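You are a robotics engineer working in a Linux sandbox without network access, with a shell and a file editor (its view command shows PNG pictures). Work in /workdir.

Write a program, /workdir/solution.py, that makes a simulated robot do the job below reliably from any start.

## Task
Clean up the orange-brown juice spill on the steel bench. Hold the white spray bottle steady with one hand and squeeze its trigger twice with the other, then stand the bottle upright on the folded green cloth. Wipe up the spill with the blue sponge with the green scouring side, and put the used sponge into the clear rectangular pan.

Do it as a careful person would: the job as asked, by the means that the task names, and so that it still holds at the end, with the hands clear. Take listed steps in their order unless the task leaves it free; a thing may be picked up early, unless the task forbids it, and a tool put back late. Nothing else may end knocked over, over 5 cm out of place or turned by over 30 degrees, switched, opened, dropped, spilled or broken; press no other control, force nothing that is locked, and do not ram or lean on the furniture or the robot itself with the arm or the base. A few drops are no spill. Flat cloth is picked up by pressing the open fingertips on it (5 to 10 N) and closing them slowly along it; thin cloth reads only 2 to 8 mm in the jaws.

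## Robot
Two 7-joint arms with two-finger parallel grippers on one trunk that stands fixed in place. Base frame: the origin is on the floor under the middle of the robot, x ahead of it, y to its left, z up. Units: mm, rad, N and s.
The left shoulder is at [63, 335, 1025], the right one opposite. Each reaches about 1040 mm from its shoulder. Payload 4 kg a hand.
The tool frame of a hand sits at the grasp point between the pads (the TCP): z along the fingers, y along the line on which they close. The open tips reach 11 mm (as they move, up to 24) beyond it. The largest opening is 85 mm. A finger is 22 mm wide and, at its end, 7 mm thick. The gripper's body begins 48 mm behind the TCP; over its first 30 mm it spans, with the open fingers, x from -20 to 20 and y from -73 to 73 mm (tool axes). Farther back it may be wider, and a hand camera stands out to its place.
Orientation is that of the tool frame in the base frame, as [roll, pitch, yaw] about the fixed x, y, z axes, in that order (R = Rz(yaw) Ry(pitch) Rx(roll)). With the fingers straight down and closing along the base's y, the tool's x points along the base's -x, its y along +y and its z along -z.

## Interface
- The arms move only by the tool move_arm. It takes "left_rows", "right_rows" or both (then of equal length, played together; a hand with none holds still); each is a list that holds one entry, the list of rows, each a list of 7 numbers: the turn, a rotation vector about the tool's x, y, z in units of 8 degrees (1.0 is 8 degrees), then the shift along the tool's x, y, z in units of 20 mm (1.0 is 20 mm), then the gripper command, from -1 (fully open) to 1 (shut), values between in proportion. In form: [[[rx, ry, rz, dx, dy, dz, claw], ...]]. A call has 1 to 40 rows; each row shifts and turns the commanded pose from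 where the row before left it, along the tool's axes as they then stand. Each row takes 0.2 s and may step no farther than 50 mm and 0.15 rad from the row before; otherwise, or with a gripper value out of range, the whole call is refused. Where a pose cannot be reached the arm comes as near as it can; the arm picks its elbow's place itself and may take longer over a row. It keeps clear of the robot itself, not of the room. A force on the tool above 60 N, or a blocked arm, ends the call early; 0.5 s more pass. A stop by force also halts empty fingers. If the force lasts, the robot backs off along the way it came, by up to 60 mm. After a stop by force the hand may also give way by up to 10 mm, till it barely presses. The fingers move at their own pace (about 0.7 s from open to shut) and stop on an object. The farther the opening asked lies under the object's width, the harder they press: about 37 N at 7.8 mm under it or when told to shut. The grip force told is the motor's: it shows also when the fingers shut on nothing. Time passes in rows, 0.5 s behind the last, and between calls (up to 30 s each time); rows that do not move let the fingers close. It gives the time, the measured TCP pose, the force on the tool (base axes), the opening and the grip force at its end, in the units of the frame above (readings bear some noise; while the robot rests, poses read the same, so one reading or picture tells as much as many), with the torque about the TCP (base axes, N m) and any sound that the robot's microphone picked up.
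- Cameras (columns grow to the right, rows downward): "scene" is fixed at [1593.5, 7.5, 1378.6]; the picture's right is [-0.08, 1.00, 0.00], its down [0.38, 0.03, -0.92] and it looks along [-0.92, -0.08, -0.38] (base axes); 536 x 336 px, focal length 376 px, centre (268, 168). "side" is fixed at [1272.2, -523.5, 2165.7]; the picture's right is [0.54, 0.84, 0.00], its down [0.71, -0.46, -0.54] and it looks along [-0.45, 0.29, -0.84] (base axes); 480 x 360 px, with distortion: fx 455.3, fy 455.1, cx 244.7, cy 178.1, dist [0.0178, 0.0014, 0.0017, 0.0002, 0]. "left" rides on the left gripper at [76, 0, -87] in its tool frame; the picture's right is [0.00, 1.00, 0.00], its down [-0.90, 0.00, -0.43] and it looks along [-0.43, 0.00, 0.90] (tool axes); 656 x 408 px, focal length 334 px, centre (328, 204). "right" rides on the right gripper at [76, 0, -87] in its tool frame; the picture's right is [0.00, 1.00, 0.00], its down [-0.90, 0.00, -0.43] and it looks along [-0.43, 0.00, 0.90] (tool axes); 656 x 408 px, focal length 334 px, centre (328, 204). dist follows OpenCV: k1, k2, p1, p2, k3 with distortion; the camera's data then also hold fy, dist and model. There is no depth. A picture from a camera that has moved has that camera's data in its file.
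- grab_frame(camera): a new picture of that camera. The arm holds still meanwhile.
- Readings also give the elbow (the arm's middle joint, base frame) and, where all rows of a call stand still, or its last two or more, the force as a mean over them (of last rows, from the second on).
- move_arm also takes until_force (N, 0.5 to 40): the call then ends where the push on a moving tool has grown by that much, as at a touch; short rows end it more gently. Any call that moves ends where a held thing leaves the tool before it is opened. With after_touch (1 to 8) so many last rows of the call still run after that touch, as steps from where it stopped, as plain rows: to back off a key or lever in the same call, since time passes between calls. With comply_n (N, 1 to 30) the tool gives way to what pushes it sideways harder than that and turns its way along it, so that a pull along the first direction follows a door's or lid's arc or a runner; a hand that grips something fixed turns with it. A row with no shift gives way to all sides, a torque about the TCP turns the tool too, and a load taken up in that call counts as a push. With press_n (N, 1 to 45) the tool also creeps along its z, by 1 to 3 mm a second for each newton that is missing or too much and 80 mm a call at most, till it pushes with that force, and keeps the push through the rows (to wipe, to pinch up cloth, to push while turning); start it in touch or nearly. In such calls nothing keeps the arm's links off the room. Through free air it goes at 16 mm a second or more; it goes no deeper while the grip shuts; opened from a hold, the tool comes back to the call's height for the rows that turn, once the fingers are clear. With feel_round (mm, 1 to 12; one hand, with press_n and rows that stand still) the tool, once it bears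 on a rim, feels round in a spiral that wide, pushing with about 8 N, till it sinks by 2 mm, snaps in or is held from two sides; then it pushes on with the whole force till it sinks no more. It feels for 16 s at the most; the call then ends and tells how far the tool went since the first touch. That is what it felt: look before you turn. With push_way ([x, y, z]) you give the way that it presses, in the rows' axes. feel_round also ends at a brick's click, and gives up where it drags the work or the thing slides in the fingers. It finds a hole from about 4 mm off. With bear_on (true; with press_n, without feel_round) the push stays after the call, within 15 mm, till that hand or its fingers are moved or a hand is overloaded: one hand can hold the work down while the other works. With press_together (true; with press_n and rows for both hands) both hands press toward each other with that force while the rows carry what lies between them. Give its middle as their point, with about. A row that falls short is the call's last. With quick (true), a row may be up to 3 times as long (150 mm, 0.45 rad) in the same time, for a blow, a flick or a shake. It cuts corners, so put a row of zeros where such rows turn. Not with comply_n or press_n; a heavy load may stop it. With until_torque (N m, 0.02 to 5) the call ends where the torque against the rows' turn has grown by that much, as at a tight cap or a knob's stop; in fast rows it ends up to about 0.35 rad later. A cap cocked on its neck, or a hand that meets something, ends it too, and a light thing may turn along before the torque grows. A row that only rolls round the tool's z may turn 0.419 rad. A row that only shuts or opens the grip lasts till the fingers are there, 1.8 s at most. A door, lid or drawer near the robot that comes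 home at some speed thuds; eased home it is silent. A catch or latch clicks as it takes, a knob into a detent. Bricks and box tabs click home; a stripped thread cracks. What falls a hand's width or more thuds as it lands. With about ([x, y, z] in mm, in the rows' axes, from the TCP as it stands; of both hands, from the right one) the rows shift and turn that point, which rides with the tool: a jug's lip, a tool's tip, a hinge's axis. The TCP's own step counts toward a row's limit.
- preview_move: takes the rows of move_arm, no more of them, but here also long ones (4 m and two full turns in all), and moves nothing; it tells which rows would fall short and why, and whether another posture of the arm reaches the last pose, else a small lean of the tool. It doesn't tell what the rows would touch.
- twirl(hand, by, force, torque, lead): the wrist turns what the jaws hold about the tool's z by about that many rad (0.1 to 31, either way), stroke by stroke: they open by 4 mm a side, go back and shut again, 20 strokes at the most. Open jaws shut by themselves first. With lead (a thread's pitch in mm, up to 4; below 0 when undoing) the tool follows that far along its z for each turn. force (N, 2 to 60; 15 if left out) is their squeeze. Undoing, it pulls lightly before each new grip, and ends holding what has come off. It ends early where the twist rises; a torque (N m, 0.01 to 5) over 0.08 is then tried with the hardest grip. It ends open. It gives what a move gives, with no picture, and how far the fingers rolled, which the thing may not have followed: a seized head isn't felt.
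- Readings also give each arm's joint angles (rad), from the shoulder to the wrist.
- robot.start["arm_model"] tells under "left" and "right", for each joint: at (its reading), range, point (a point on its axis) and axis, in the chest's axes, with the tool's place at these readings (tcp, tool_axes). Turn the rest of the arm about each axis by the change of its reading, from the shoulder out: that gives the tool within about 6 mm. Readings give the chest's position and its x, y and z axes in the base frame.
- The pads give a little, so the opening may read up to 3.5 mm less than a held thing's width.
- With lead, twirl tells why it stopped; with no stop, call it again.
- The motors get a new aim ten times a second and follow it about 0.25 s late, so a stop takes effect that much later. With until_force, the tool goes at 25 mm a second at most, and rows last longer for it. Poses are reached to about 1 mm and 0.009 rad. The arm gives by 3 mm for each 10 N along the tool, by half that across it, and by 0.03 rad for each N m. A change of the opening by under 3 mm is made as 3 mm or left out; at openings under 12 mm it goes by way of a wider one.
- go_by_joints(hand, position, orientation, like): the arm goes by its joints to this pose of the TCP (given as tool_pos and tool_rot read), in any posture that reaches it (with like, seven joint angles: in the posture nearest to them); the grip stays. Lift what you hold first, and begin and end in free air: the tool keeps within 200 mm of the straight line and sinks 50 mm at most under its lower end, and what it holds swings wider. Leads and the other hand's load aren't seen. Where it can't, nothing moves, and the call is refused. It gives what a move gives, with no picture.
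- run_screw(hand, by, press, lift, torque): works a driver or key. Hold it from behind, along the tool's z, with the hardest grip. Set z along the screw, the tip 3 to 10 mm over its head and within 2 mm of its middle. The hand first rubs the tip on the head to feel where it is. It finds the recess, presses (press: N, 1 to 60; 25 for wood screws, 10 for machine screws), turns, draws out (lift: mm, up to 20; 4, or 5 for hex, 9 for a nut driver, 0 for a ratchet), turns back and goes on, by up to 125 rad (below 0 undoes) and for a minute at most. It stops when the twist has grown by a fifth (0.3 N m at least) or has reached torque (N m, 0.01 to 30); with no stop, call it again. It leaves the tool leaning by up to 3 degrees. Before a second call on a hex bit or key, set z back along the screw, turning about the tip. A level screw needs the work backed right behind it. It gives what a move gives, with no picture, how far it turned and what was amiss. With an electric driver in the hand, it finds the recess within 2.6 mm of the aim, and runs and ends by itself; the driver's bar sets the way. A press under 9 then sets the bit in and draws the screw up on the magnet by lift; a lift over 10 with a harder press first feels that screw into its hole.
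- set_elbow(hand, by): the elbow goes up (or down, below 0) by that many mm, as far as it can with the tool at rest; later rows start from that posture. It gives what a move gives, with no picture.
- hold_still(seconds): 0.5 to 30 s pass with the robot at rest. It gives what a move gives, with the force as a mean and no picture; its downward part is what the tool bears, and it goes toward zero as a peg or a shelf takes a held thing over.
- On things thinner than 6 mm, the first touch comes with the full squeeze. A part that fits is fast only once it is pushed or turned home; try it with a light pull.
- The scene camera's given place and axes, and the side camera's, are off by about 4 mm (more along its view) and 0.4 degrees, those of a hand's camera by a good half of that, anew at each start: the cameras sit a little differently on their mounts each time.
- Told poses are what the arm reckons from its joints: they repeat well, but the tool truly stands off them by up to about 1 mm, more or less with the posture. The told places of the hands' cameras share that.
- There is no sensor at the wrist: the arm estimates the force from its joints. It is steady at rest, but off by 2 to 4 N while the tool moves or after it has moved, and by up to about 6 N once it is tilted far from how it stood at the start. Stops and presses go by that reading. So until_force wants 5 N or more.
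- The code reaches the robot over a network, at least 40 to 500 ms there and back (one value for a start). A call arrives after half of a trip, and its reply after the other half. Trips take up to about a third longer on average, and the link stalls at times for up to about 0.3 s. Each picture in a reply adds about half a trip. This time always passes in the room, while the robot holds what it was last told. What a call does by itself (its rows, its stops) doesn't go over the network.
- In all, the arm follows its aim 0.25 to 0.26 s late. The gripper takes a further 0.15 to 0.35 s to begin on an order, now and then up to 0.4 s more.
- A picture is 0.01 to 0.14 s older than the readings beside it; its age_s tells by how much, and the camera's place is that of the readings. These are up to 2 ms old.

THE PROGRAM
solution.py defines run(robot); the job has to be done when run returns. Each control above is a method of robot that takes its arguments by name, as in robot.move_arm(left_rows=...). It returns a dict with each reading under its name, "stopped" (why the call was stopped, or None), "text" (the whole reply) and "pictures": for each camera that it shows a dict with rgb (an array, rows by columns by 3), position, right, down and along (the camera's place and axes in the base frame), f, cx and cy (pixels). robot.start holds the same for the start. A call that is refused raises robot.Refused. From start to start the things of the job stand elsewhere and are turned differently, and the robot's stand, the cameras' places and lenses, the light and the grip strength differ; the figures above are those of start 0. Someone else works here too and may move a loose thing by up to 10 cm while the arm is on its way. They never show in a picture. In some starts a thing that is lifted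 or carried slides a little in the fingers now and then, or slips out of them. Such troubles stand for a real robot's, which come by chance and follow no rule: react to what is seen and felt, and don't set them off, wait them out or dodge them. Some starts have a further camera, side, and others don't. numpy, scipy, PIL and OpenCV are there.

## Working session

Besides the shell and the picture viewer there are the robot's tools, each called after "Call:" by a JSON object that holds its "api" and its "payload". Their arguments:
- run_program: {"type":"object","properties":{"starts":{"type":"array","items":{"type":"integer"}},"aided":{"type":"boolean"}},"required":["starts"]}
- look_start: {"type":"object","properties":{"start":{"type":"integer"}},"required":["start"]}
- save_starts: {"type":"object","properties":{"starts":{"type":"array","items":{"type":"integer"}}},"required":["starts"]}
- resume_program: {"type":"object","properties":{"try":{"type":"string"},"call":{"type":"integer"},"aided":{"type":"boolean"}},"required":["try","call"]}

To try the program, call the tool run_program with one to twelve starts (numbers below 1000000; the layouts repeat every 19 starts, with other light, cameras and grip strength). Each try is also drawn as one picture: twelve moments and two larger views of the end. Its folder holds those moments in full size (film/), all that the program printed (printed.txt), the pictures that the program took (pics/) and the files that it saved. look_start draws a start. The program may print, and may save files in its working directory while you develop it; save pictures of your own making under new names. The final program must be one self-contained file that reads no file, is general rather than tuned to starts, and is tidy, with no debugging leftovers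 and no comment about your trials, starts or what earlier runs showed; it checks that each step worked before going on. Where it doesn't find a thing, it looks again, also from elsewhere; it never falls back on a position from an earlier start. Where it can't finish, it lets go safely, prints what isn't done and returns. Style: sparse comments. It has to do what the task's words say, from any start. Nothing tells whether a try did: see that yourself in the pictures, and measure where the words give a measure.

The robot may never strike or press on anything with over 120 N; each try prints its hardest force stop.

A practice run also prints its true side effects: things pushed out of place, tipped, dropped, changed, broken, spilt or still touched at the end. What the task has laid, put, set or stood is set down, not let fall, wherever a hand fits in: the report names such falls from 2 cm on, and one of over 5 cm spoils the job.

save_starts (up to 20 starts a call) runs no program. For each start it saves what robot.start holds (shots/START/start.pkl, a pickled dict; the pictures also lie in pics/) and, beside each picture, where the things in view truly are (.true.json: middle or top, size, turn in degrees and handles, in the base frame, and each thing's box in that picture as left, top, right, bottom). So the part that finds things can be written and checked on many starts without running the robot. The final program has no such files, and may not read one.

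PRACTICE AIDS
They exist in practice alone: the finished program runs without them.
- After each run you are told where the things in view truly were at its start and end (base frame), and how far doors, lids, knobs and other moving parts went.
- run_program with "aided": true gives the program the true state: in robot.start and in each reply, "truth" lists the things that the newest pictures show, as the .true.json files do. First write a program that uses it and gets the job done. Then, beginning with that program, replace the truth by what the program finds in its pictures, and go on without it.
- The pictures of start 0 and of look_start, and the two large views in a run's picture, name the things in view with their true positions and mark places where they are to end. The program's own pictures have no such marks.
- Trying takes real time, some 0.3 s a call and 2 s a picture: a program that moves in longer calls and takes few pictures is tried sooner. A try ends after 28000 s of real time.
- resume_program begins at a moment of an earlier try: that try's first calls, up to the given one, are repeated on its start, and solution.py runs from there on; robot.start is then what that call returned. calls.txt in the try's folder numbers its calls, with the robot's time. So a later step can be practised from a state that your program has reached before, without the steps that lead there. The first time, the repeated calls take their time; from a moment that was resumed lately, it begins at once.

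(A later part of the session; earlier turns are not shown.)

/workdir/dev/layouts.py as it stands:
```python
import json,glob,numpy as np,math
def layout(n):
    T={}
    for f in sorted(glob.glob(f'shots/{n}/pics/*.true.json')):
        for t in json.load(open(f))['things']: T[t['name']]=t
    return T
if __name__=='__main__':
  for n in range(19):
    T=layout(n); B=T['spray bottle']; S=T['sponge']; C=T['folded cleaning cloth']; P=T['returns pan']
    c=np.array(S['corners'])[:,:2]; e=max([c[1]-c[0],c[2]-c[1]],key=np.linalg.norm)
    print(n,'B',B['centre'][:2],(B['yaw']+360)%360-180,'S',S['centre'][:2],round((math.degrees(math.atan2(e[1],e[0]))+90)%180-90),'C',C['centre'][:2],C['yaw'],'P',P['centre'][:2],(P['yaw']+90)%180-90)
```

```bash
cd /workdir && sed -n 1,340p src/d_job.py
```

```text
# ---------------------------------------------------------------- the job

SHAPES = {"sponge": SPONGE, "cloth": CLOTH, "pan": PAN}
LEAST_SCORE = {"bottle": 0.28, "cloth": 0.42, "pan": 0.25, "sponge": 0.4}
CARRY = 50                      # a carried thing's height over the bench: it clears the sponge and the cloth
BEHIND, STEEP, IN_FRONT = tool(-12, 0, 101, 0, 13), tool(-14, 0, 95, 0, 23), yaw(180) @ tool(-12, 0, 95, 0, 12)
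SPONGE_GRIP, SPONGE_FREE = 48, 73
STATIONS = [(650, 280, 1200, 0, 65), (470, 380, 1200, -45, 15), (500, 230, 1250, 0, 35), (600, 480, 1200, 10, 55),
            (700, 200, 1220, -15, 50)]
POSTS = [(470, 380, 1200), (540, 430, 1220), (600, 340, 1250), (420, 480, 1250)]
ATTEMPTS = 12
Errand = namedtuple("Errand", "grip target lift")


def heading_of(T):
    """The heading of a tool pose with its camera on top."""
    return bearing(T[:3, 0] + T[:3, 2])


def standing(x, y, heading, height=0):
    return shift(x, y, BENCH + height) @ yaw(heading)


def bottle_approach(arm, grasp):
    """Two poses to look from and the grasp, beginning as far off as the arm comfortably can."""
    ways = [[raised(backed(grasp, first), up), backed(grasp, second), grasp]
            for first, up, second in ((140, 120, 100), (110, 70, 100), (78, 85, 78))]
    return min(enumerate(ways), key=lambda w: 0.5 * w[0] + max(map(arm.chain.strain, w[1][:2])))[1]


def sponge_approach(grasp):
    return [raised(backed(grasp, 70), 70), raised(grasp, 50), grasp]


def sponge_grip(lean, skew=0, cant=0):
    """The tool in the sponge's frame: leaning along it, turned off its length, and leaning sideways."""
    return yaw(skew) @ shift(0, 0, 34 - abs(cant) / 5) @ roll(cant) @ tool(0, 0, 0, 0, 90 - lean)


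def swung(A, B):
    """The way from one tool pose to another that turns through the forward headings."""
    middle = shift(*(A[:3, 3] + B[:3, 3]) / 2) @ yaw((heading_of(B) - heading_of(A)) / 2) @ shift(*-A[:3, 3]) @ A
    return [A, middle, B]


def pinch_way(bottle, height=202):
    """The trigger hand's way to where its fingers lie round the neck and the trigger."""
    pinch = bottle @ tool(11.5, 0, height, 90, 0)
    return [backed(pinch, 170), backed(pinch, 90), pinch]


def cheapest(choices, count):
    return sorted((c for c in choices if np.isfinite(c[0])), key=lambda c: c[0])[:count]


def best_plan(plans):
    return min(((arm, plan) for arm, plan in plans if plan), key=lambda p: p[1].cost, default=(None, None))


class Job:
    def __init__(self, robot):
        self.link = Link(robot)
        self.left, self.right = self.arms = Arm(self.link, "left"), Arm(self.link, "right")
        self.left.other, self.right.other = self.right, self.left
        self.offsets = {arm: camera_offset(View(robot.start["pictures"][arm.side]), arm.pose, arm.opening)
                        for arm in self.arms}
        self.seen, self.spill = {}, None
        self.views, self.bottle_views = [], []      # of the last survey; of the bottle where it now stands
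        self.squeezes, self.wiped = 0, False

    # ------------------------------------------------------------ where things are

    def where(self, name):
        return next((arm.pose @ arm.hold for arm in self.arms if arm.held == name), self.seen.get(name))

    def boxes(self, *but):
        boxes = [box_of(self.where(name), shape) for name, shape in SHAPES.items() if name in self.seen and name not in but]
        if "bottle" not in self.seen:
            return boxes + [Box(np.eye(4), (540, -200, 0), (1100, 750, BENCH + 290))]
        return boxes + ([] if "bottle" in but else boxes_of_bottle(self.where("bottle")))

    def look(self):
        """Views from the hands; the bottle fills the picture of one that holds it."""
        blinds = [placed(self.where("bottle"), BOTTLE_BALLS)] if "bottle" in self.seen else []
        blinds += [placed(self.where("sponge"), SPONGE_BALLS) for arm in self.arms if arm.held == "sponge"]
        views = []
        for arm in self.arms:
            if arm.held != "bottle":
                picture = self.link.call("grab_frame", camera=arm.side)["pictures"][arm.side]
                other = arm.other.balls()
                views.append(View(picture, np.vstack([arm.balls(), other]), np.vstack([other, *blinds]), self.offsets[arm]))
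        return views

    def find(self, name, views, known, near=None):
        """The thing's pose, anywhere or around an earlier pose, or None."""
        place = None if near is None else near[:2, 3]
        if name == "bottle":
            score, pose = (0, None) if near is None else refit_bottle(views, near, ON_BENCH)
            if score < 0.5 or gap(pose, near)[0] > 10:
                score, pose = max((score, pose), find_bottle(views, self.rests(), place), key=lambda f: f[0])
        elif name == "cloth":
            score, pose = find_cloth(views, place)
        elif name == "pan":
            score, pose = find_pan(views, place)
        else:
            score, pose = find_sponge(views, known["cloth"], known["pan"], place) if {"cloth", "pan"} <= set(known) else (0, None)
        if score < LEAST_SCORE[name]:
            return None
        if near is not None and name != "bottle":
            pose = min((pose @ yaw(a) for a in range(0, 360, 90 if name == "cloth" else 180)), key=lambda T: gap(T, near)[1])
        return pose

    def rests(self):
        return [standing(0, 0, 0)] + ([standing(0, 0, 0, CLOTH[2])] if self.squeezes else [])

    def survey(self):
        """Finds everything afresh, looking from more places while something is missing."""
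        self.views, found = [], {}
        for count, (x, y, z, heading, dip) in enumerate(STATIONS):
            for arm in self.arms:
                arm.go([(0, tool(x, arm.out * y, z, arm.out * heading, dip))], self.boxes())
                if arm.opening > 5:
                    arm.grip(0)
            self.views += self.look()
            if count == 0:
                continue
            for name in LEAST_SCORE:
                for near in (None, self.seen[name]) if self.seen else (None,):
                    pose = found[name] if name in found else self.find(name, self.views, found, near)
                    if pose is not None:
                        found[name] = pose
            if self.spill is None:
                self.spill = find_spill(self.views)
            missing = [name for name in LEAST_SCORE if name not in found] + ["spill"] * (self.spill is None)
            if not missing:
                self.seen, self.bottle_views = found, list(self.views)
                return
        raise Trouble("could not find the " + " and the ".join(missing))

    def relocate(self, name):
        """Looks at a thing again; tells whether it still lies as it did."""
        before, views = self.seen[name], self.look()
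        pose = self.find(name, views, self.seen, before)
        if pose is None:
            raise Trouble(f"the {name} is not where it was")
        if name == "bottle":
            pose = self.merge_bottle_views(views, before, pose)
        self.seen[name] = pose
        distance, angle = gap(pose, before)
        return distance < 16 and angle < 12

    def merge_bottle_views(self, views, before, fresh):
        """The bottle's pose from these views and the earlier ones, unless these alone put it clearly elsewhere."""
        self.bottle_views = self.bottle_views[-6:] + views
        joint = refit_bottle(self.bottle_views, before, ON_BENCH)[1]
        agreed, alone = (BottleFit(views, T).quality(T) for T in (joint, fresh))
        if max(gap(joint, fresh)) < 8 or agreed > 0.8 * alone:
            return joint
        self.bottle_views = views
        return fresh

    def watch(self, arm, name, posts=()):
        """Takes a hand out of the way, or to one of the given posts, with its camera on a thing."""
        choices = []
        for cost, post in enumerate([*posts, *((x, arm.out * y, z) for x, y, z in POSTS)]):
            d = self.where(name)[:3, 3] - post
            dip = math.degrees(math.atan2(-d[2], math.hypot(d[0], d[1]))) - 18
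            choices.append((cost, tool(*post, bearing(d), dip)))
        arm.go(choices, self.boxes())

    def free_spots(self, name):
        """Places where the thing may be set down: where it is, and bare steel in line with the spill."""
        middle = self.spill.mean(0)
        grid = Grid((middle[0] - 60, middle[0] + 21), (middle[1] + 120, 520), BENCH, 40)
        disc = np.array([[(x, y, 0) for x in range(-60, 61, 12) for y in range(-60, 61, 12) if math.hypot(x, y) < 62]])
        spots = [self.where(name)[:2, 3]]
        for point in grid.points.reshape(-1, 3):
            bare = np.max([v.sample(np.float32(v.plain), point + disc) for v in self.views], 0).mean()
            if bare > 0.93 and clearance(point[None] + 10 * UP, 80, self.boxes(name)) > 0:
                spots.append(point[:2])
        return spots

    # ------------------------------------------------------------ handling

    def set_down(self, arm, target):
        """Lowers the load toward the tool's target pose until it bears on something; tells whether it does."""
        for _ in range(3):
            stopped = arm.follow([raised(target, -10)], step=4, until_force=8 if arm.held == "bottle" else 5)
            self.check_hold(arm)
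            if not stopped or arm.pose[2, 3] < target[2, 3] + 12:
                break
        return bool(stopped)

    def check_hold(self, arm):
        """Raises Trouble if the load has left the hand, or has slid so far that the jaws have moved."""
        name, moved = arm.held, abs(arm.opening - arm.width) > 2.5
        if arm.opening < 20 or arm.read("grasp_force") < 1.5:
            self.seen[name], arm.held = arm.pose @ arm.hold, None
            raise Trouble(f"the {name} is not in the hand")
        if moved or "left the tool" in (self.link.readings["stopped"] or ""):
            arm.width = arm.opening
            raise Trouble(f"the {name} has slid in the hand")

    def refit_held_bottle(self, arm):
        """Measures how the bottle sits in the hand with the other hand's camera."""
        views = self.look()
        fit = refit_bottle(views, self.where("bottle"), IN_HAND)
        if fit[0] < 0.5:
            fit = max(fit, find_held_bottle(views, arm.pose, self.where("bottle")), key=lambda f: f[0])
        if fit[0] < LEAST_SCORE["bottle"]:
            raise Trouble("the bottle is not to be seen in the hand")
        arm.hold = np.linalg.inv(arm.pose) @ fit[1]

    def carry(self, arm, *way):
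        try:
            arm.move(*way, step=22, angle=4)
        finally:
            self.check_hold(arm)

    def let_go(self, arm, opening=85):
        """Opens the hand round a thing that stands, and draws back."""
        name, pose = arm.held, arm.pose @ arm.hold
        arm.grip(opening)
        arm.held = None
        height = CLOTH[2] if name == "bottle" and pose[2, 3] > BENCH + CLOTH[2] / 2 else 0
        self.seen[name] = standing(*pose[:2, 3], bearing(pose[:3, 0]), height)
        if name == "bottle":
            arm.move(*bottle_approach(arm, arm.pose)[1::-1], step=18)
        else:
            arm.move(raised(arm.pose, 45), step=12)

    def take(self, arm, name, plan):
        """Goes in along the plan's first poses, grips and lifts; gives False if the thing has been moved or slips."""
        planned = np.linalg.inv(self.seen[name])
        arm.grip(85)
        arm.begin(plan, self.boxes())
        for stage in (1, 2):
            if not self.relocate(name):
                arm.move(plan.way[0])
                return False
            arm.move(self.seen[name] @ planned @ plan.way[stage], step=15)
        grasp = arm.pose
        arm.grip(0 if name == "bottle" else SPONGE_GRIP)
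        arm.held, arm.hold, arm.width = name, np.linalg.inv(plan.note.grip), arm.opening
        if name == "bottle":
            self.bottle_views, arm.width = [], float(np.clip(arm.opening, 54, 60))
        try:
            self.check_hold(arm)
            self.carry(arm, raised(grasp, plan.note.lift))
        except Trouble as trouble:
            print(f"Taking it again: {trouble}.")
            if arm.held:
                arm.follow([grasp], step=4, until_force=8)
            arm.held = None
            arm.grip(85)
            arm.move(*plan.way[1::-1], step=18)
            self.relocate(name)
        return arm.held == name

    def shift_to(self, arm, target, lift):
        """Carries the load to a pose on the bench and leaves it there."""
        name = arm.held
        end = target @ np.linalg.inv(arm.hold)
        self.carry(arm, *swung(arm.pose, raised(end, lift))[1:])
        self.set_down(arm, end)
        self.let_go(arm)
        if name == "sponge":
            arm.move(sponge_approach(end)[0])
        self.relocate(name)

    def run_errand(self, arm, name, plan):
        """Takes the thing, and moves it if the plan has a place for it; tells whether it is now in the hand."""
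        if not plan:
            raise Trouble(f"the {name} is out of reach")
        self.watch(arm.other, name)
        if self.take(arm, name, plan) and plan.note.target is not None:
            self.shift_to(arm, plan.note.target, plan.note.lift)
            self.watch(arm, name)
        return arm.held == name

    # ------------------------------------------------------------ the bottle

    def aims(self, grip):
        """Ways (cost, upright tool pose, tilted tool pose) to point the nozzle at the spill."""
        choices, boxes = [], self.boxes("bottle")
        for heading, tilt in itertools.product(range(-95, -40, 10), (45, 38)):
            bottle = shift(0, 0, CARRY + 54 * math.sin(math.radians(tilt))) @ yaw(heading) @ pitch(tilt)
            nozzle = apply(bottle, NOZZLE)
            hit = nozzle - bottle[:3, 0] * nozzle[2] / bottle[2, 0]
            bottle = shift(*(self.spill.mean(0) - hit[:2]), BENCH) @ bottle
            way = [standing(*bottle[:2, 3], heading, CARRY + 6) @ grip, bottle @ grip]
            cost = abs(heading + 85) / 15 + (45 - tilt) / 10
            choices.append((cost + self.left.effort(way, boxes, heavy=True) + self.right.effort(pinch_way(bottle), boxes), way))
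        return cheapest(choices, 12)

    def stands(self, grip):
        """Ways (cost, tool poses) to stand the bottle in the middle of the cloth and draw back."""
        choices = []
        for heading in range(-90, 46, 15):
            down = standing(*self.seen["cloth"][:2, 3], heading, CLOTH[2]) @ grip
            way = [raised(down, CARRY - CLOTH[2]), *bottle_approach(self.left, down)[::-1]]
            choices.append((abs(heading + 45) / 60 + self.left.effort(way, self.boxes("bottle"), heavy=True), way))
        return cheapest(choices, 12)

    def plan_spraying(self):
        boxes, way = self.boxes("bottle"), bottle_approach(self.left, self.seen["bottle"] @ BEHIND)
        aims, stands, effort = self.aims(BEHIND), self.stands(BEHIND), self.left.effort(way, boxes, heavy=True)
        choices = [(effort + aim_cost - aims[0][0] + stand_cost - stands[0][0],
                    way + swung(raised(way[-1], CARRY), aim[0]) + aim[::-1] + stand, Errand(BEHIND, None, CARRY))
                   for (aim_cost, aim), (stand_cost, stand) in itertools.product(aims[:3], stands[:3])]
        return self.left.plan(choices, boxes, 85, heavy=True)

    def plan_turning(self):
        """An arm and its plan to turn and shift the bottle so that the left hand can take it from behind."""
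        bottle, boxes = self.seen["bottle"], self.boxes("bottle")
        kinds = [(0, self.left, BEHIND), (3, self.left, STEEP), (4, self.right, BEHIND), (5, self.right, STEEP),
                 (6, self.right, IN_FRONT), (8, self.left, IN_FRONT)]
        targets = [standing(*spot, heading) for spot in self.free_spots("bottle") for heading in range(-180, 180, 15)]
        efforts = np.array([[arm.effort([backed(T @ grip, 100), T @ grip], boxes, heavy=True) for T in targets]
                            for _, arm, grip in kinds])
        afterwards = (2 * efforts + [[rank] for rank, _, _ in kinds]).min(0)
        afterwards += [gap(T, bottle)[0] / 300 + gap(T, bottle)[1] / 200 for T in targets]
        plans = []
        for lift in (CARRY, 0):
            penalty = [0 if lift else 4 if np.isfinite(cost) and self.slides_freely(bottle, T) else np.inf
                       for cost, T in zip(afterwards, targets)]
            for (_, arm, grip), effort in zip(kinds, efforts):
                way, choices = bottle_approach(arm, bottle @ grip), []
                costs = arm.effort(way, boxes, heavy=lift > 0) + effort + afterwards + penalty
                for cost, target in cheapest(zip(costs, targets), 12):
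                    back = bottle_approach(arm, target @ grip)[::-1]
                    carry = swung(raised(way[-1], lift), raised(back[0], lift))
                    choices.append((cost, way + carry + back, Errand(grip, target, lift)))
                plans.append((arm, arm.plan(choices, boxes, 85, heavy=lift > 0)))
        return best_plan(plans)

    def slides_freely(self, start, end):
        """Whether the bottle can be drawn over the bench from one pose to another."""
```

```bash
cd /workdir && sed -n 340,660p src/d_job.py
```

```text
        """Whether the bottle can be drawn over the bench from one pose to another."""
        line = np.linspace(start[:3, 3], end[:3, 3], 12) + 10 * UP
        wet = np.linalg.norm(line[:, None, :2] - self.spill[::10], axis=-1).min()
        return wet > 70 and clearance(line[2:], 66, self.boxes("bottle")) > 0

    def take_bottle(self):
        for _ in range(6):
            arm, plan = self.left, self.plan_spraying()
            if not plan or plan.cost > 8:
                turner, turning = self.plan_turning()
                if turning and (not plan or turning.cost + 5 < plan.cost):
                    arm, plan = turner, turning
            if self.run_errand(arm, "bottle", plan):
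                return
        raise Trouble("the bottle could not be taken from behind")

    def squeeze(self):
        """One stroke of the trigger; tells whether it went all the way."""
        arm = self.right
        arm.play([[0, 0, 0, 0, 0, 0, 1 - 2 * width / 85] for width in [*np.linspace(66, 34, 9), 34, 34, 34]])
        full = "click" in self.link.readings["text"] or (40 < arm.opening < 48 and arm.read("grasp_force") > 10)
        self.check_hold(self.left)
        arm.grip(76)
        return full

    def spray(self):
        left, right = self.arms
        aims = [(cost, swung(left.pose, way[0])[1:] + way[1:], None) for cost, way in self.aims(np.linalg.inv(left.hold))]
        aim = left.plan(aims, self.boxes("bottle"), here=True, heavy=True)
        if not aim:
            raise Trouble("the bottle cannot be aimed at the spill")
        self.carry(left, *aim.way)
        plan = right.plan([(0, pinch_way(self.where("bottle")), None)], self.boxes("bottle"), 85)
        if not plan:
            raise Trouble("the trigger is out of reach")
        right.grip(85)
        right.begin(plan, self.boxes())
        self.refit_held_bottle(left)
        for height in (202, 198, 205):
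            right.move(pinch_way(self.where("bottle"))[1], step=20)
            self.refit_held_bottle(left)
            right.move(*pinch_way(self.where("bottle"), height)[1:], step=15)
            while self.squeezes < 2 and self.squeeze():
                self.squeezes += 1
            right.grip(85)
            right.move(backed(right.pose, 90), step=15)
            if self.squeezes == 2:
                break
        right.move(backed(right.pose, 80))
        self.refit_held_bottle(left)
        if self.squeezes < 2:
            raise Trouble("the trigger did not give")

    def upright(self, arm):
        """The tool's pose in which the held bottle stands upright at the carrying height."""
        bottle = self.where("bottle")
        return standing(*bottle[:2, 3], bearing(bottle[:3, 0]), CARRY + 6) @ np.linalg.inv(arm.hold)

    def stand_bottle(self):
        arm = self.left
        self.carry(arm, self.upright(arm))
        for _ in range(4):
            stands = [(cost, swung(arm.pose, way[0])[1:] + way[1:], None) for cost, way in self.stands(np.linalg.inv(arm.hold))]
            plan = arm.plan(stands, self.boxes("bottle"), here=True, heavy=True)
            if not plan:
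                raise Trouble("the cloth is out of reach")
            self.carry(arm, *plan.way[:2])
            x, y = self.seen["cloth"][:2, 3]
            self.watch(self.right, "cloth", [(x - 150, y - 330, 1220), (x - 200, y - 400, 1220), (500, min(y - 450, 0), 1200)])
            self.refit_held_bottle(arm)
            if self.relocate("cloth"):
                down = standing(*self.seen["cloth"][:2, 3], bearing(self.where("bottle")[:3, 0]), CLOTH[2])
                down = down @ np.linalg.inv(arm.hold)
                self.carry(arm, raised(down, CARRY - CLOTH[2] - 8))
                if not self.set_down(arm, down):
                    raise Trouble("the cloth was not felt under the bottle")
                self.let_go(arm)
                self.relocate("bottle")
                self.relocate("cloth")
                self.watch(self.right, "sponge")
                self.watch(arm, "sponge")
                return
        raise Trouble("the cloth does not keep still")

    def bottle_stands(self):
        foot = np.linalg.inv(self.seen["cloth"]) @ self.seen["bottle"]
        return np.abs(foot[:2, 3]).max() < 35 and foot[2, 2] > 0.98

    def use_bottle(self):
        self.take_bottle()
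        if self.squeezes < 2:
            self.spray()
        self.stand_bottle()

    # ------------------------------------------------------------ the sponge

    def wipes(self, wet, grip):
        """Ways (cost, tool poses) to take the sponge round the wet points and inward over them."""
        choices, boxes = [], self.boxes("sponge")
        balls = np.vstack([SPONGE_BALLS, placed(grip, hand_balls(SPONGE_GRIP))])
        turns = np.radians(np.arange(180, 1261, 30))
        spiral = np.column_stack([np.cos(turns), np.sin(turns)]) * np.minimum(1, np.linspace(2, 0, len(turns)))[:, None]
        for heading in range(-60, 76, 15):
            local = apply(yaw(-heading), np.column_stack([wet, np.zeros(len(wet))]))[:, :2]
            middle, half = (local.max(0) + local.min(0)) / 2, np.maximum(np.ptp(local, axis=0) / 2 - (16, 4), 18)
            way, cramped = [], 0
            for offset in spiral * half:
                for share in np.linspace(1, 0, 6):
                    sponge = standing(0, 0, heading) @ shift(*(middle + share * offset), 0)
                    if clearance(apply(sponge, balls[:, :3]), balls[:, 3], boxes) > 5:
                        break
                way.append(sponge @ grip)
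                cramped += (1 - share) / 2
            choices.append((abs(heading - 15) / 60 + cramped + self.right.effort(way[:12], boxes, SPONGE_GRIP), way))
        return cheapest(choices, 10)

    def entries(self, grip):
        """Ways (cost, tool poses) to set the sponge on the pan's floor with room to open the fingers."""
        choices, pan = [], self.seen["pan"]
        to_pan, hold, outline = np.linalg.inv(pan), np.linalg.inv(grip), hand_outline(SPONGE_FREE)
        corners = np.array([(x, y, 0) for x in (-SPONGE[0], SPONGE[0]) for y in (-SPONGE[1], SPONGE[1])])
        for heading, tilt, cant, ahead in itertools.product(range(-90, 91, 10), range(-20, 11, 5), (0, -8, 8), (0, 6, 12)):
            sponge = standing(*pan[:2, 3], heading) @ shift(ahead, 0, 0) @ roll(cant) @ pitch(-tilt)
            sponge = raised(sponge, BENCH + 4 - apply(sponge, corners)[:, 2].min())
            down = sponge @ grip
            room = min(room_in_pan(apply(to_pan @ down, outline)), room_in_pan(apply(to_pan @ sponge, corners)) + 10)
            if room > 2:
                way = [raised(down, PAN[2] + 90), down]
                cost = 6 * ramp(room, 14, 2) + abs(tilt) / 15 + abs(cant) / 10 + abs(heading) / 120
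                choices.append((cost + self.right.chain.strain(way[0]), way))
        return cheapest(choices, 20)

    def plan_wiping(self):
        choices, boxes = [], self.boxes("sponge")
        for lean in (20, 27, 34):
            hold = sponge_grip(lean)
            wipes, entries = self.wipes(self.spill, hold), self.entries(hold)
            for (wipe_cost, wipe), (entry_cost, entry) in zip(wipes[:1], entries):
                for end, skew in itertools.product((0, 180), (0, -8, 8, -15, 15)):
                    grip = sponge_grip(lean, end + skew)
                    way = sponge_approach(self.seen["sponge"] @ grip)
                    cost = wipe_cost + entry_cost + abs(skew) / 10 + self.right.effort(way, boxes)
                    rest = swung(raised(way[-1], CARRY), raised(wipe[0], CARRY)) + wipe[:12:3] + [raised(wipe[0], 130), entry[0]]
                    choices.append((cost, way + rest, Errand(hold, None, CARRY)))
        return self.right.plan(choices, boxes, 65)

    def plan_fetching(self):
        """An arm and its plan to bring the sponge to where the right hand takes it easily."""
        sponge, boxes = self.seen["sponge"], self.boxes("sponge")
        targets = [standing(*spot, heading) for spot in self.free_spots("sponge") for heading in range(-30, 61, 15)]
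        targets = cheapest(((self.right.effort(sponge_approach(T @ sponge_grip(20)), boxes) + gap(T, sponge)[0] / 300, T)
                            for T in targets), 40)
        plans = []
        for arm in self.arms:
            grips, choices = [], []
            for lean, end, skew, cant in itertools.product((25, 35, 45), (0, 180), (0, -10, 10, -18, 18), (0, -8, 8, -15, 15)):
                grip = sponge_grip(lean, end + skew, cant)
                cost = lean / 30 + abs(skew) / 10 + abs(cant) / 6 + arm.effort(sponge_approach(sponge @ grip), boxes)
                grips.append((cost, grip, sponge_grip(lean)))
            for (cost, grip, hold), (target_cost, target) in itertools.product(cheapest(grips, 5), targets):
                way, back = sponge_approach(sponge @ grip), sponge_approach(target @ hold)[::-1]
                rest = swung(raised(way[-1], CARRY), raised(back[0], CARRY)) + back
                choices.append((cost + target_cost + arm.effort(back, boxes), way + rest, Errand(hold, target, CARRY)))
            plans.append((arm, arm.plan(choices, boxes, 85)))
        return best_plan(plans)

    def take_sponge(self):
        for _ in range(6):
            arm, plan = self.right, self.plan_wiping()
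            if not plan:
                arm, plan = self.plan_fetching()
            if self.run_errand(arm, "sponge", plan):
                return
        raise Trouble("the sponge could not be taken")

    def wipe(self):
        arm, wet = self.right, self.spill
        for _ in range(5):
            wipes = [(cost, swung(arm.pose, raised(way[0], CARRY))[1:] + way, None)
                     for cost, way in self.wipes(wet, np.linalg.inv(arm.hold))]
            plan = arm.plan(wipes, self.boxes("sponge"), here=True)
            if not plan:
                raise Trouble("the spill is out of reach")
            self.carry(arm, *plan.way[:2])
            self.set_down(arm, raised(plan.way[2], 6))
            sunk = arm.pose[2, 3] - plan.way[2][2, 3]
            stopped = arm.follow([raised(T, sunk) for T in plan.way[3:]], step=20, press_n=7,
                                 push_way=(-arm.pose[2, :3]).tolist())
            self.check_hold(arm)
            self.carry(arm, raised(arm.pose, CARRY))
            if stopped:
                raise Trouble(f"the wiping was stopped: {stopped}")
            wet = self.traces()
            if not len(wet):
                self.wiped = True
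                return
        raise Trouble("some juice is left on the bench")

    def traces(self):
        """What is left of the spill, seen from over its near side."""
        arm = self.right
        sponge = standing(*self.spill.mean(0), bearing(self.where("sponge")[:3, 0]), 130) @ shift(-110, 0, 0)
        self.carry(arm, raised(arm.pose, 80), sponge @ np.linalg.inv(arm.hold))
        return find_traces(self.look(), self.spill)[0]

    def stow_sponge(self):
        arm = self.right
        for _ in range(4):
            rise = max(0, BENCH + 165 - arm.pose[2, 3])
            entries = [(cost, swung(raised(arm.pose, rise), way[0]) + way[1:], None)
                       for cost, way in self.entries(np.linalg.inv(arm.hold))]
            plan = arm.plan(entries, self.boxes("sponge", "pan"), here=True)
            if not plan:
                raise Trouble("the pan is out of reach")
            self.carry(arm, *plan.way[:3])
            before = self.seen["pan"]
            if self.relocate("pan"):
                down = shift(*(self.seen["pan"] - before)[:3, 3]) @ plan.way[3]
                self.carry(arm, raised(down, PAN[2] + 20))
                self.set_down(arm, down)
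                self.let_go(arm, SPONGE_FREE)
                arm.grip(35)
                arm.move(raised(down, PAN[2] + 20), step=15)
                self.watch(arm, "pan")
                self.relocate("pan")
                self.relocate("sponge")
                return
        raise Trouble("the pan does not keep still")

    def sponge_stowed(self):
        return np.abs((np.linalg.inv(self.seen["pan"]) @ self.seen["sponge"])[:2, 3]).max() < 45

    def use_sponge(self):
        self.take_sponge()
        if not self.wiped:
            self.wipe()
        self.stow_sponge()

    # ------------------------------------------------------------ the whole

    def undone(self):
        """The steps that remain: what they are, and what does them."""
        if not self.seen:
            return [("finding the things, and all after it", self.survey)]
        steps = [(self.squeezes >= 2, "squeezing the trigger twice", self.use_bottle),
                 (self.bottle_stands(), "standing the bottle on the cloth", self.use_bottle),
                 (self.wiped, "wiping up the spill", self.use_sponge),
                 (self.sponge_stowed(), "putting the sponge into the pan", self.use_sponge)]
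        return [(words, step) for done, words, step in steps if not done]

    def put_aside(self, arm):
        """Leaves the load on the bench, in a free place if it is off the bench."""
        name, grip = arm.held, np.linalg.inv(arm.hold)
        thing = self.where(name)
        if thing[2, 3] < BENCH + 8 and thing[2, 2] > 0.98:
            self.let_go(arm)
            return
        level = standing(*thing[:2, 3], bearing(thing[:3, 0]), max(CARRY, thing[2, 3] - BENCH))
        if name == "sponge" and clearance(thing[None, :3, 3], 70, [box_of(self.seen["pan"], PAN)]) < 0:
            level[2, 3] = BENCH + PAN[2] + 30
        choices = []
        for spot, turned in itertools.product(self.free_spots(name)[1:], range(-90, 91, 15)):
            target = standing(*spot, bearing(thing[:3, 0]) + turned)
            way = swung(level @ grip, raised(target @ grip, level[2, 3] - BENCH)) + [target @ grip, backed(target @ grip, 80)]
            choices.append((gap(thing, target)[0] / 200 + abs(turned) / 60 + arm.effort(way[2:], self.boxes(name)), way, target))
        plan = arm.plan(choices, self.boxes(name, "pan"), here=True, heavy=name == "bottle")
        if not plan:
            raise Trouble(f"there is no place to set the {name} down")
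        self.carry(arm, plan.way[0])
        self.shift_to(arm, plan.note, level[2, 3] - BENCH)

    def withdraw(self, arm):
        """Takes an empty hand back from whatever it is near."""
        if "pan" in self.seen and clearance(arm.pose[None, :3, 3], 0, [box_of(self.seen["pan"], PAN)]) < 0:
            arm.grip(SPONGE_FREE)
            arm.follow([raised(arm.pose, PAN[2] + 20)], step=15)
        elif arm.pose[2, 3] < BENCH + 300:
            arm.grip(85)
            arm.follow([backed(arm.pose, 90), raised(backed(arm.pose, 110), 70)], step=18)

    def free_hands(self):
        for arm in sorted(self.arms, key=lambda a: a.held is not None):
            if arm.held:
                self.watch(arm.other, arm.held)
                self.put_aside(arm)
            else:
                self.withdraw(arm)

    def work(self):
        muddled = False
        for _ in range(ATTEMPTS):
            try:
                if muddled:
                    self.free_hands()
                    self.survey()
                muddled = False
                if not self.undone():
                    print("The job is done.")
                    return
                self.undone()[0][1]()
            except Trouble as trouble:
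                print(f"Trouble: {trouble}.")
                muddled = True
        try:
            self.free_hands()
        except Trouble as trouble:
            print(f"Trouble: {trouble}.")
        print("Not done: " + "; ".join(words for words, _ in self.undone()) + ".")


def run(robot):
    Job(robot).work()
```

```bash
cd /workdir && cat dev/spy.py dev/evall.py && ls . dev && ls tries 2>/dev/null | tail -30
```

```text
import builtins, pickle, time, traceback
np.set_printoptions(precision=1, suppress=True, linewidth=200)
LOG = open('log.txt', 'w')
def log(*a): builtins.print(*a, file=LOG, flush=True)
def print(*a): log('PRINT', *a); builtins.print(*a)
NAMES = {'spray bottle': 'bottle', 'sponge': 'sponge', 'folded cleaning cloth': 'cloth', 'returns pan': 'pan'}
TRUE, RAW, NV, CALLS = {}, {}, [0], [0]
def true_pose(k, t):
    if k == 'sponge':
        C = np.array(t['corners'])[:, :2]; e = max([C[1]-C[0], C[2]-C[1]], key=np.linalg.norm)
        return shift(*t['centre'][:2], t['centre'][2]-16) @ yaw(bearing(e))
    if k == 'bottle':
        return shift(*t['centre']) @ yaw(t['yaw']+180) @ pitch(t['tilt']) @ shift(-1.5, 0, -135)
    return shift(*t['centre'][:2], t['foot_top_z'][0]) @ yaw(t['yaw'])
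JOB = []
_ji = Job.__init__
def ji(self, robot): _ji(self, robot); JOB.append(self); log('offsets', *self.offsets.values())
Job.__init__ = ji
_call = Link.call
def call(self, name, **k):
    CALLS[0] += 1
    try: r = _call(self, name, **k)
    except Trouble as e: log('  !! refused', e); raise
    o = ''
    for t in r.get('truth') or []:
        n = NAMES.get(t['name'])
        if n:
            if n in RAW and np.linalg.norm(np.array(t['centre'])-RAW[n]['centre']) > 1.5: o += f" | {n} {np.round(t['centre']).astype(int)}" + (f" y{t['yaw']:.0f} t{t.get('tilt')}" if 'yaw' in t else '')
            RAW[n] = t; TRUE[n] = true_pose(n, t)
    heard = [l for l in r['text'].split('\n') if l.startswith('heard')]
    h = k.get('hand') or k.get('camera') or ('left' if 'left_rows' in k else 'right'); R = self.readings
    n = len((k.get(h+'_rows') or [[]])[0])
    if name == 'go_by_joints':
        dq = np.abs(np.array(R[h+'_joint angles']) - k['like']).max()
        if dq > 0.05: o += f' dq{dq:.2f}'
    if name == 'move_arm' and JOB and getattr(JOB[0], h).held == 'bottle': o += f" lev{getattr(JOB[0], h).chain.leverage_at(np.array([R[h+'_joint angles']]))[0]:.0f}"
    if name != 'grab_frame' or o or heard:
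        log(f"  {CALLS[0]} t{R['t']} {name[:2]}{n or ''} {h[0]} {np.round(R[h+'_tool_pos']).astype(int)} F{np.round(R[h+'_contact_force']).astype(int)} w{R[h+'_gripper_width']} g{R[h+'_grasp_force']}{o}", *heard, (r['stopped'] or '').replace('stopped in ', '').replace('the force on the tool changed by as much as was asked', 'TOUCH').split(';')[0][:100])
    return r
Link.call = call
_init = View.__init__
def init(self, picture, hands=(), blinds=(), offset=(0, 0, 0)):
    _init(self, picture, hands, blinds, offset)
    if not len(hands): return
    self.id = NV[0]; NV[0] += 1
    pickle.dump(dict(picture={**picture, 'rgb': cv2.imencode('.png', np.asarray(picture['rgb']))[1]}, hands=hands, blinds=blinds, offset=offset, true=dict(TRUE), raw=dict(RAW)), open(f'v{self.id:03d}.pkl', 'wb'))
View.__init__ = init
def errs(n, T):
    if T is None: return 'NONE'
    if n not in TRUE: return f'at {T[:3,3]} {bearing(T[:3,0]):.0f}'
    per = dict(bottle=360, cloth=90).get(n, 180); U = TRUE[n]
    return f"at {T[:3,3]} {bearing(T[:3,0]):.0f} err {np.linalg.norm((T-U)[:2,3]):.1f} {(bearing(T[:3,0])-bearing(U[:3,0])+per/2)%per-per/2:.1f}"
FINDS = []
def spied(fname, nameof):
    f = globals()[fname]
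    def g(views, *a, **k):
        t = time.process_time(); r = f(views, *a, **k); n = nameof(a)
        if fname == 'refit_bottle' and DEPTH[0]: return r
        log(f"    SEE {fname} {n} v{[v.id for v in views]} q{r[0]:.2f} {errs(n, r[1])} ({time.process_time()-t:.1f}s)")
        FINDS.append((fname, n, [v.id for v in views], [x for x in a if isinstance(x, (np.ndarray, type(None)))], r)); pickle.dump(FINDS, open('finds.pkl', 'wb'))
        return r
    globals()[fname] = g
DEPTH = [0]
_fb = find_bottle
def find_bottle(*a, **k):
    DEPTH[0] += 1
    try: return _fb(*a, **k)
    finally: DEPTH[0] -= 1
spied('find_bottle', lambda a: 'bottle'); spied('refit_bottle', lambda a: 'bottle'); spied('find_pan', lambda a: 'pan')
spied('find_sponge', lambda a: 'sponge'); spied('find_cloth', lambda a: 'cloth')
_fs, _ft = find_spill, find_traces
def find_spill(views):
    s = _fs(views); log('    SEE spill', None if s is None else (s.mean(0), np.ptp(s, axis=0))); pickle.dump(s, open('spill.pkl', 'wb')); return s
def find_traces(views, spill):
    s = _ft(views, spill); log('    SEE traces', [v.id for v in views], len(s[0]), s[0].mean(0) if len(s[0]) else '', f'seen {s[1]:.2f}'); return s
def traced(n):
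    f = getattr(Job, n)
    def g(self, *a, **k):
        log('>', n, *[x.side if isinstance(x, Arm) else x for x in a if isinstance(x, (str, Arm))]); r = f(self, *a, **k)
        p = r[1] if isinstance(r, tuple) and len(r) == 2 else r
        if n.startswith('plan'): log('   plan cost', p and round(p.cost, 1))
        return r
    setattr(Job, n, g)
for n in 'survey take shift_to plan_spraying plan_turning plan_wiping plan_fetching spray squeeze stand_bottle wipe stow_sponge free_hands let_go set_down stand_up_bottle'.split():
    if hasattr(Job, n): traced(n)
_run = run
def run(robot):
    try: _run(robot)
    except Exception: log(traceback.format_exc()); raise
ATTEMPTS = 5
import sys
exec(open('dev/vv.py').read())
ld=functools.lru_cache(40)(load)
def err(n,T,U):
    per=dict(bottle=360,cloth=90).get(n,180)
    return np.linalg.norm((T-U)[:2,3]),abs((bearing(T[:3,0])-bearing(U[:3,0])+per/2)%per-per/2)
def one(run):
    out=[]; done=set()
    for f,n,ids,args,r in pickle.load(open(f'runs/{run}/finds.pkl','rb')):
        if (n,tuple(ids)) in done or n not in NAMES: continue
        done.add((n,tuple(ids))); V=[ld(run,i) for i in ids]; tr=V[-1].true
        if n not in tr or (n=='sponge' and tr[n][2,3]>810) or tr.get('sponge',np.eye(4))[2,3]>1000: continue
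        near=next((x for x in args if x is not None and x.shape==(2,)),None)
        if n=='pan': q,T=find_pan(V,near)
        if n=='cloth': q,T=find_cloth(V,near)
        if n=='sponge': q,T=find_sponge(V,tr['cloth'],tr['pan'],near)
        if n=='bottle':
            if f=='find_bottle': q,T=find_bottle(V,[standing(0,0,0,round((tr[n][2,3]-800)/20)*20)],near)
            else: q,T=refit_bottle(V,args[0],ON_BENCH if args[0][2,3]<825 else IN_HAND)
        out.append((n,min(len(ids),3),run,ids,q,*err(n,T,tr[n])))
    return out
NAMES=sys.argv[1].split(',')
if __name__=='__main__':
    from multiprocessing import Pool
    runs=[os.path.basename(os.path.dirname(p)) for g in sys.argv[2:] for p in sorted(glob.glob(f'runs/{g}*/finds.pkl'))]
    with Pool(2) as p: R=sum(p.map(one,runs,1),[])
    for k in sorted({r[:2] for r in R}):
        S=[r for r in R if r[:2]==k]; v=np.array([r[4:] for r in S]); g=v[v[:,1]<20]
        print(k,len(v),len(g),'q',np.percentile(g[:,0],[0,10,50]).round(2).tolist(),'e',np.percentile(g[:,1],[50,90,100]),'a',np.percentile(g[:,2],[50,90,100]))
        for r in [r for r in S if r[5]>8 or r[6]>10][:6]: print('      ',r[2],r[3],'q%.2f e%.1f a%.0f'%r[4:])
.:
build.sh
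dev
pics
runs
shots
solution.py
src
src_v1
start0

dev:
base.py
cal.pkl
cal.py
dbg.py
e1.py
e2.py
e3.py
e4.py
ed.py
ev.py
evall.py
evb.pkl
evb.py
evs.py
exp1.py
exp2.py
fake.py
kin.py
kin2.py
layouts.py
lg.sh
m1.png
m2.png
m3.png
mont.py
pr.sh
rect.py
show.py
showb.py
showpan.py
slips.py
spills.pkl
spy.py
summary.py
t.py
t1.py
tile.py
tmp.py
vt.py
vv.py
x1.py
```

```bash
cd /workdir && cat dev/vv.py dev/show.py dev/showpan.py && ls runs | tr '\n' ' ' && cat dev/lg.sh && grep -n "pan" runs/017_start2/log.txt | head -20; grep -n "SEE find_pan" runs/017_start4/log.txt
```

```text
import pickle,glob,sys,time,os
os.environ['OMP_NUM_THREADS']='1';os.environ['OPENBLAS_NUM_THREADS']='1'
exec(''.join(open(f'src/{n}.py').read() for n in('a_geom','b_vision','c_arm','d_job')))
np.set_printoptions(precision=1,suppress=True,linewidth=200)
import functools
@functools.lru_cache(100)
def start_offset(s,h):
    S=pickle.load(open(f'shots/{s}/start.pkl','rb')); T=shift(*S[h+'_tool_pos']); T[:3,:3]=Rotation.from_euler('xyz',S[h+'_tool_rot']).as_matrix()
    return camera_offset(View(S['pictures'][h]),T,S[h+'_gripper_width'])
def old_offset(run,p,hands):
    if os.environ.get('NOCAL'): return np.zeros(3)
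    n=len(hands)//2; return start_offset(int(run.split('start')[1]),'left' if hands[n-7,1]>0 else 'right')
def load(run,i):
    d=pickle.load(open(f'runs/{run}/v{i:03d}.pkl','rb')); p=d['picture']; p['rgb']=cv2.imdecode(p['rgb'],1)
    v=View(p,d['hands'],d['blinds'],d['offset'] if 'offset' in d else old_offset(run,p,d['hands'])); v.true=d['true']; v.raw=p['rgb']; v.tr=d['raw']; return v
def overlay(v,T=None,mask='clear'):
    im=v.raw[:,:,::-1].copy(); m=getattr(v,mask)==0; im[m]//=2; im[m,2]+=60
    if T is not None:
        rays=BOTTLE_MIDDLES-apply(np.linalg.inv(T),v.origin); f=(rays*BOTTLE_NORMALS).sum(1)<0
        for q,c in zip(v.project(apply(T,BOTTLE_FACES[f])),BOTTLE_COLOURS[f]):
            cv2.polylines(im,[(np.clip(q,-2000,2000)*16).astype(np.int32)],True,{1:(255,128,0),2:(0,0,255),3:(255,0,255),4:(0,200,255)}[c],1,cv2.LINE_AA,4)
    return im
def sheet(ims,cols=2,out='dev/m1.png',w=656):
    ims=[cv2.resize(i,(w,w*408//656),interpolation=cv2.INTER_AREA) for i in ims]
    while len(ims)%cols: ims.append(np.zeros_like(ims[0]))
    cv2.imwrite(out,np.vstack([np.hstack(ims[i:i+cols]) for i in range(0,len(ims),cols)]))
import sys
exec(open('dev/vv.py').read())
ims=[]
for a in sys.argv[2:]:
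    r,i=a.split(':'); v=load(r if '_' in r else sys.argv[1]+'_start'+r,int(i)); ims.append(overlay(v,None,'bench'))
sheet(ims,3 if len(ims)>4 else 2,w=520 if len(ims)>4 else 656)
import sys
exec(open('dev/vv.py').read())
ims=[]
for a in sys.argv[1:]:
    r,ids=a.split(':'); V=[load(r,int(i)) for i in ids.split(',')]; U=V[-1].true['pan']; q,T=find_pan(V,U[:2,3]); print(a,q,T[:2,3],bearing(T[:3,0]),U[:2,3],bearing(U[:3,0]))
    for v in V:
        if share_seen([v],U,PAN)<0.3: continue
        g=Grid.over(U[:2,3],900,0.5,130); im=v.sample(v.raw[:,:,::-1].copy(),g.points); im=np.uint8(np.clip((im-np.float32(np.median(im)))*2.2+128,0,255))
        for P,c in ((T,(0,0,255)),(U,(0,200,0))):
            x,y,_=np.moveaxis(apply(np.linalg.inv(P),g.points),-1,0)
            for dd in (rounded_distance(x,y,*PAN[:2],35),rounded_distance(x,y,*PAN_MOUTH,24)): im[(np.abs(dd)<0.3)&((x+y)%6<2)]=c
        ims.append(im)
cv2.imwrite('dev/m1.png',np.hstack(ims[:3]))
002_start1 003_start1 004_start1 005_start0 005_start11 005_start13 005_start18 005_start3 005_start7 005_start8 005_start9 006_start1 006_start13 007_start1 008_start13 009_start13 010_start1 011_start1 012_start0 012_start1 012_start13 013_start0 013_start1 013_start2 013_start3 013_start4 013_start5 013_start6 013_start7 013_start8 013_start9 014_start1 015_start1 016_start1 017_start0 017_start10 017_start2 017_start3 017_start4 017_start5 017_start6 017_start7 017_start8 017_start9 018_start3 #!/bin/sh
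# usage: lg.sh run from to
sed -n "$2,$3p" /workdir/runs/$1/log.txt | grep -v "^  [0-9]* t[0-9.]* go [lr] [^|]*$" | sed 's/ ([0-9.]*s)//; s/    SEE /  S /; s/\. /  /g; s/  */ /g' | cut -c1-150
11:    SEE find_pan pan v[0, 1, 2, 3] q0.44 at [ 768. -457.  800.] 0 err 5.1 0.0 (1.6s)
153:    SEE find_pan pan v[35, 36] q0.27 at [ 766. -460.  800.] 0 err 3.6 0.0 (0.3s)
163:    SEE find_pan pan v[37, 38] q0.35 at [ 769. -459.  800.] 2 err 6.1 1.5 (0.3s)
10:    SEE find_pan pan v[0, 1, 2, 3] q0.45 at [ 692. -559.  800.] 105 err 10.4 -90.0 (1.5s)
102:    SEE find_pan pan v[18, 19, 20, 21] q0.44 at [ 692. -559.  800.] 105 err 10.4 -90.0 (1.9s)
129:    SEE find_pan pan v[24, 25, 26, 27] q0.44 at [ 693. -560.  800.] 105 err 9.8 -90.0 (1.6s)
245:    SEE find_pan pan v[53, 54] q0.37 at [ 702. -561.  800.] 15 err 5.0 0.0 (0.3s)
247:    SEE find_pan pan v[55, 56] q0.29 at [ 702. -560.  800.] 15 err 4.0 0.0 (0.3s)
257:    SEE find_pan pan v[57, 58] q0.51 at [ 691. -555.  800.] 108 err 11.0 -87.0 (0.3s)
```

```bash
cd /workdir && cat dev/fake.py
```

```text
import sys,pickle,time,traceback,io,contextlib,os
os.environ['OMP_NUM_THREADS']='1';os.environ['OPENBLAS_NUM_THREADS']='1'
sys.path.insert(0,'dev')
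exec(''.join(open(f'src/{n}.py').read() for n in('a_geom','b_vision','c_arm','d_job')))
from layouts import layout
np.set_printoptions(precision=1,suppress=True,linewidth=200)
START=pickle.load(open('shots/0/start.pkl','rb'))
SPILLS=pickle.load(open('dev/spills.pkl','rb')) if os.path.exists('dev/spills.pkl') else {}
def world(n,rng=None):
    T=layout(n); B=T['spray bottle']; S=T['sponge']; C=T['folded cleaning cloth']; P=T['returns pan']
    c=np.array(S['corners'])[:,:2]; e=max([c[1]-c[0],c[2]-c[1]],key=np.linalg.norm)
    W={'bottle':standing(*B['centre'][:2],B['yaw']+180),'sponge':standing(*S['centre'][:2],bearing(e)),'cloth':standing(*C['centre'][:2],C['yaw']),'pan':standing(*P['centre'][:2],P['yaw'])}
    sp=SPILLS.get(n,np.array([min(max(P['centre'][0]+30,690),788),max(-190,P['centre'][1]+200)]))
    if rng is not None:
        R={'bottle':55,'sponge':50,'cloth':95,'pan':95}
        for k in W:
            for _ in range(50):
                a=rng.uniform(0,6.3); r=rng.uniform(0,100) if rng.random()<0.5 else 0
                T=shift(r*math.cos(a),r*math.sin(a),0)@W[k]@yaw(rng.uniform(0,360))
                if T[0,3]>590 and all(np.linalg.norm((T-W[o])[:2,3])>R[k]+R[o]+10 for o in W if o!=k) and np.linalg.norm(T[:2,3]-sp)>R[k]+50: W[k]=T; break
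    pts=np.array([(x,y) for x in range(-45,46,3) for y in range(-45,46,3) if (x/42)**2+(y/45)**2<=1])+sp
    return W,pts
class Fake:
    class Refused(Exception): pass
    def __init__(s,W):
        s.W=W; s.ch={h:Chain(START,h) for h in('left','right')}; s.q={h:np.array(START[h+'_joint angles']) for h in s.ch}
        s.w={h:85. for h in s.ch}; s.f={h:0. for h in s.ch}; s.held={h:None for h in s.ch}; s.t=0; s.start={**START,**s.reply()}; s.worst={}; s.ev=[]
    def pose(s,h):
        p,R=s.ch[h].forward(s.q[h][None])[:2]; T=shift(*p[0]); T[:3,:3]=R[0]; return T
    def reply(s,stopped=None,text=''):
        r={'stopped':stopped,'text':text,'t':s.t}
        for h in s.ch:
            T=s.pose(h); r.update({h+'_tool_pos':T[:3,3],h+'_tool_rot':Rotation.from_matrix(T[:3,:3]).as_euler('xyz'),h+'_joint angles':s.q[h],h+'_gripper_width':s.w[h],h+'_grasp_force':s.f[h]})
        return r
    def note(s,k,v):
        if v<s.worst.get(k,(1e9,))[0]: s.worst[k]=(round(float(v),2),round(s.t))
    def balls(s,h): return np.vstack([placed(s.pose(h),hand_balls(s.w[h])),np.column_stack([s.ch[h].links(s.q[h][None])[0],Chain.LINK_RADII])])
    def check(s,h):
        if s.held[h]: s.W[s.held[h][0]]=s.pose(h)@s.held[h][1]
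        b=s.balls(h); s.note('slack',s.ch[h].slack(s.q[h])); s.note('arms',clearance(b[:,:3],b[:,3],[],s.balls('left' if h=='right' else 'right')))
        s.note('room',clearance(b[:,:3],b[:,3],ROOM[1:]))
        for k,T in s.W.items():
            if np.linalg.norm(apply(T,(0,0,200 if k=='bottle' and h=='right' and s.held['left'] else 50))-s.pose(h)[:3,3])>135:
                s.note(k,clearance(b[:,:3],b[:,3],boxes_of_bottle(T) if k=='bottle' else [box_of(T,SHAPES[k])]))
    def go_by_joints(s,hand,position,orientation,like):
        d=np.abs(np.array(like)-s.q[hand]).max()
        for q in np.linspace(s.q[hand],like,12): s.q[hand]=q; s.check(hand)
        s.t+=3*d+.5; return s.reply()
    def move_arm(s,left_rows=None,right_rows=None,until_force=None,**k):
        h='left' if left_rows else 'right'; rows=(left_rows or right_rows)[0]; T=s.pose(h); text=''; ch=s.ch[h]
        assert len(rows)<=40
        for r in rows:
            assert np.linalg.norm(r[3:6])*20<=50 and np.linalg.norm(r[:3])*math.radians(8)<=0.15 and abs(r[6])<=1,r
            D=shift(*np.array(r[3:6])*20); D[:3,:3]=Rotation.from_rotvec(np.radians(np.array(r[:3])*8)).as_matrix(); T=T@D
            for _ in range(4):
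                q=ch.toward(s.q[h][None],T)[0][0]; s.q[h]=np.clip(s.q[h]+np.clip(q-s.q[h],-.3,.3),ch.low,ch.high)
            s.t+=.2; w=(1-r[6])*42.5; s.w[h]=w; s.f[h]=0; P=s.pose(h)
            if s.held[h] and w>60:
                k=s.held[h][0]; W=s.W[k]; s.W[k]=standing(*W[:2,3],bearing(W[:3,0]),20*(k=='bottle' and W[2,3]>810)); s.held[h]=None; s.ev.append(f'put {k} {W[:3,3]} {bearing(W[:3,0]):.0f}')
            if not s.held[h] and w<55:
                for k,z in(('bottle',98),('sponge',34)):
                    if np.linalg.norm(apply(s.W[k],(0,0,z))-P[:3,3])<20 and not(k=='sponge' and w<40):
                        if k=='sponge':
                            s.ev.append(f'skew{(bearing(s.W[k][:3,1])-bearing(P[:3,1])+90)%180-90:.0f} cant{math.degrees(math.asin(P[2,1])):.0f} lean{math.degrees(math.acos(-P[2,2])):.0f}')
                            lean=math.degrees(math.atan2(P[2,0],-P[2,2])); s.W[k]=P@np.linalg.inv(sponge_grip(lean))
                        s.held[h]=(k,np.linalg.inv(P)@s.W[k]); s.ev.append(f'{h[0]} takes {k} h{heading_of(P):.0f}')
                if np.linalg.norm(apply(s.W['bottle'],(10,0,202))-P[:3,3])<15 and w<48: s.w[h]=48; s.f[h]=30; text='heard: click'
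            if s.held[h]: s.w[h],s.f[h]=(56.4,37) if s.held[h][0]=='bottle' else (w,5)
            s.check(h)
            if until_force and s.held[h]:
                k=s.held[h][0]; W=s.W[k]; floor=820 if k=='bottle' and np.linalg.norm((W-s.W['cloth'])[:2,3])<80 else 801
                if W[2,3]<floor: return s.reply('force')
        s.t+=.5; return s.reply(None,text)
def trial(n,seed=None):
    W,pts=world(n,None if seed is None else np.random.default_rng(seed)); F=Fake(W)
    desc=' '.join(f'{k[0]}({T[0,3]:.0f},{T[1,3]:.0f},{bearing(T[:3,0]):.0f})' for k,T in W.items())
    class V:
        plain=1
        def sample(s,a,p): return np.ones(p.shape[:-1])
    Job.look=lambda s,*a:[V()]; Job.find=lambda s,name,v,known,near=None: F.W[name].copy() if name=='bottle' or near is None else min((F.W[name]@yaw(a) for a in(0,180)),key=lambda T:gap(T,near)[1])
    Job.merge_bottle_views=lambda s,v,b,f:f
    globals().update(camera_offset=lambda *a:0,View=lambda *a:0)
    g=globals(); g['find_spill']=lambda v:pts; g['share_seen']=lambda *a:1; g['find_traces']=lambda v,s:([],1); g['refit_bottle']=lambda v,p,m:(1,F.W['bottle'].copy())
    for nm in('plan_spraying','plan_turning'):
        if not hasattr(Job,'_'+nm): setattr(Job,'_'+nm,getattr(Job,nm))
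        def f(s,nm=nm):
            r=getattr(s,'_'+nm)(); p=r[1] if nm=='plan_turning' else r; F.ev.append(nm[5]+(f'{p.cost:.1f}'+('' if p.note.lift else 'SLIDE') if p else '-')); return r
        setattr(Job,nm,f)
    t=time.time(); o=io.StringIO()
    with contextlib.redirect_stdout(o):
        try: run(F)
        except Exception: print(traceback.format_exc()[-600:])
    out=o.getvalue().strip().split('\n'); ok=out==['The job is done.']; bad={k:v for k,v in F.worst.items() if v[0]<(0.05 if k=='slack' else 5)}
    return ok and not bad,f"{n}/{seed} {desc} cpu{time.time()-t:.0f} t{F.t:.0f} {'' if ok else out[:3]+out[-1:]} {bad or ''}\n      "+'; '.join(F.ev[:16])
if __name__=='__main__':
    from multiprocessing import Pool
    if sys.argv[1]=='r': jobs=[(s%19,s) for s in range(int(sys.argv[2]),int(sys.argv[3]))]
    else: jobs=[(int(a),) for a in sys.argv[1:]]
    with Pool(2) as p: R=p.starmap(trial,jobs,1)
    for ok,txt in R:
        if not ok or sys.argv[1]!='r': print(txt)
    print(sum(r[0] for r in R),'of',len(R))
```

```bash
cd /workdir && python dev/show.py 017 2:35 2:36 4:55 4:56
```

```text
(no output)
```

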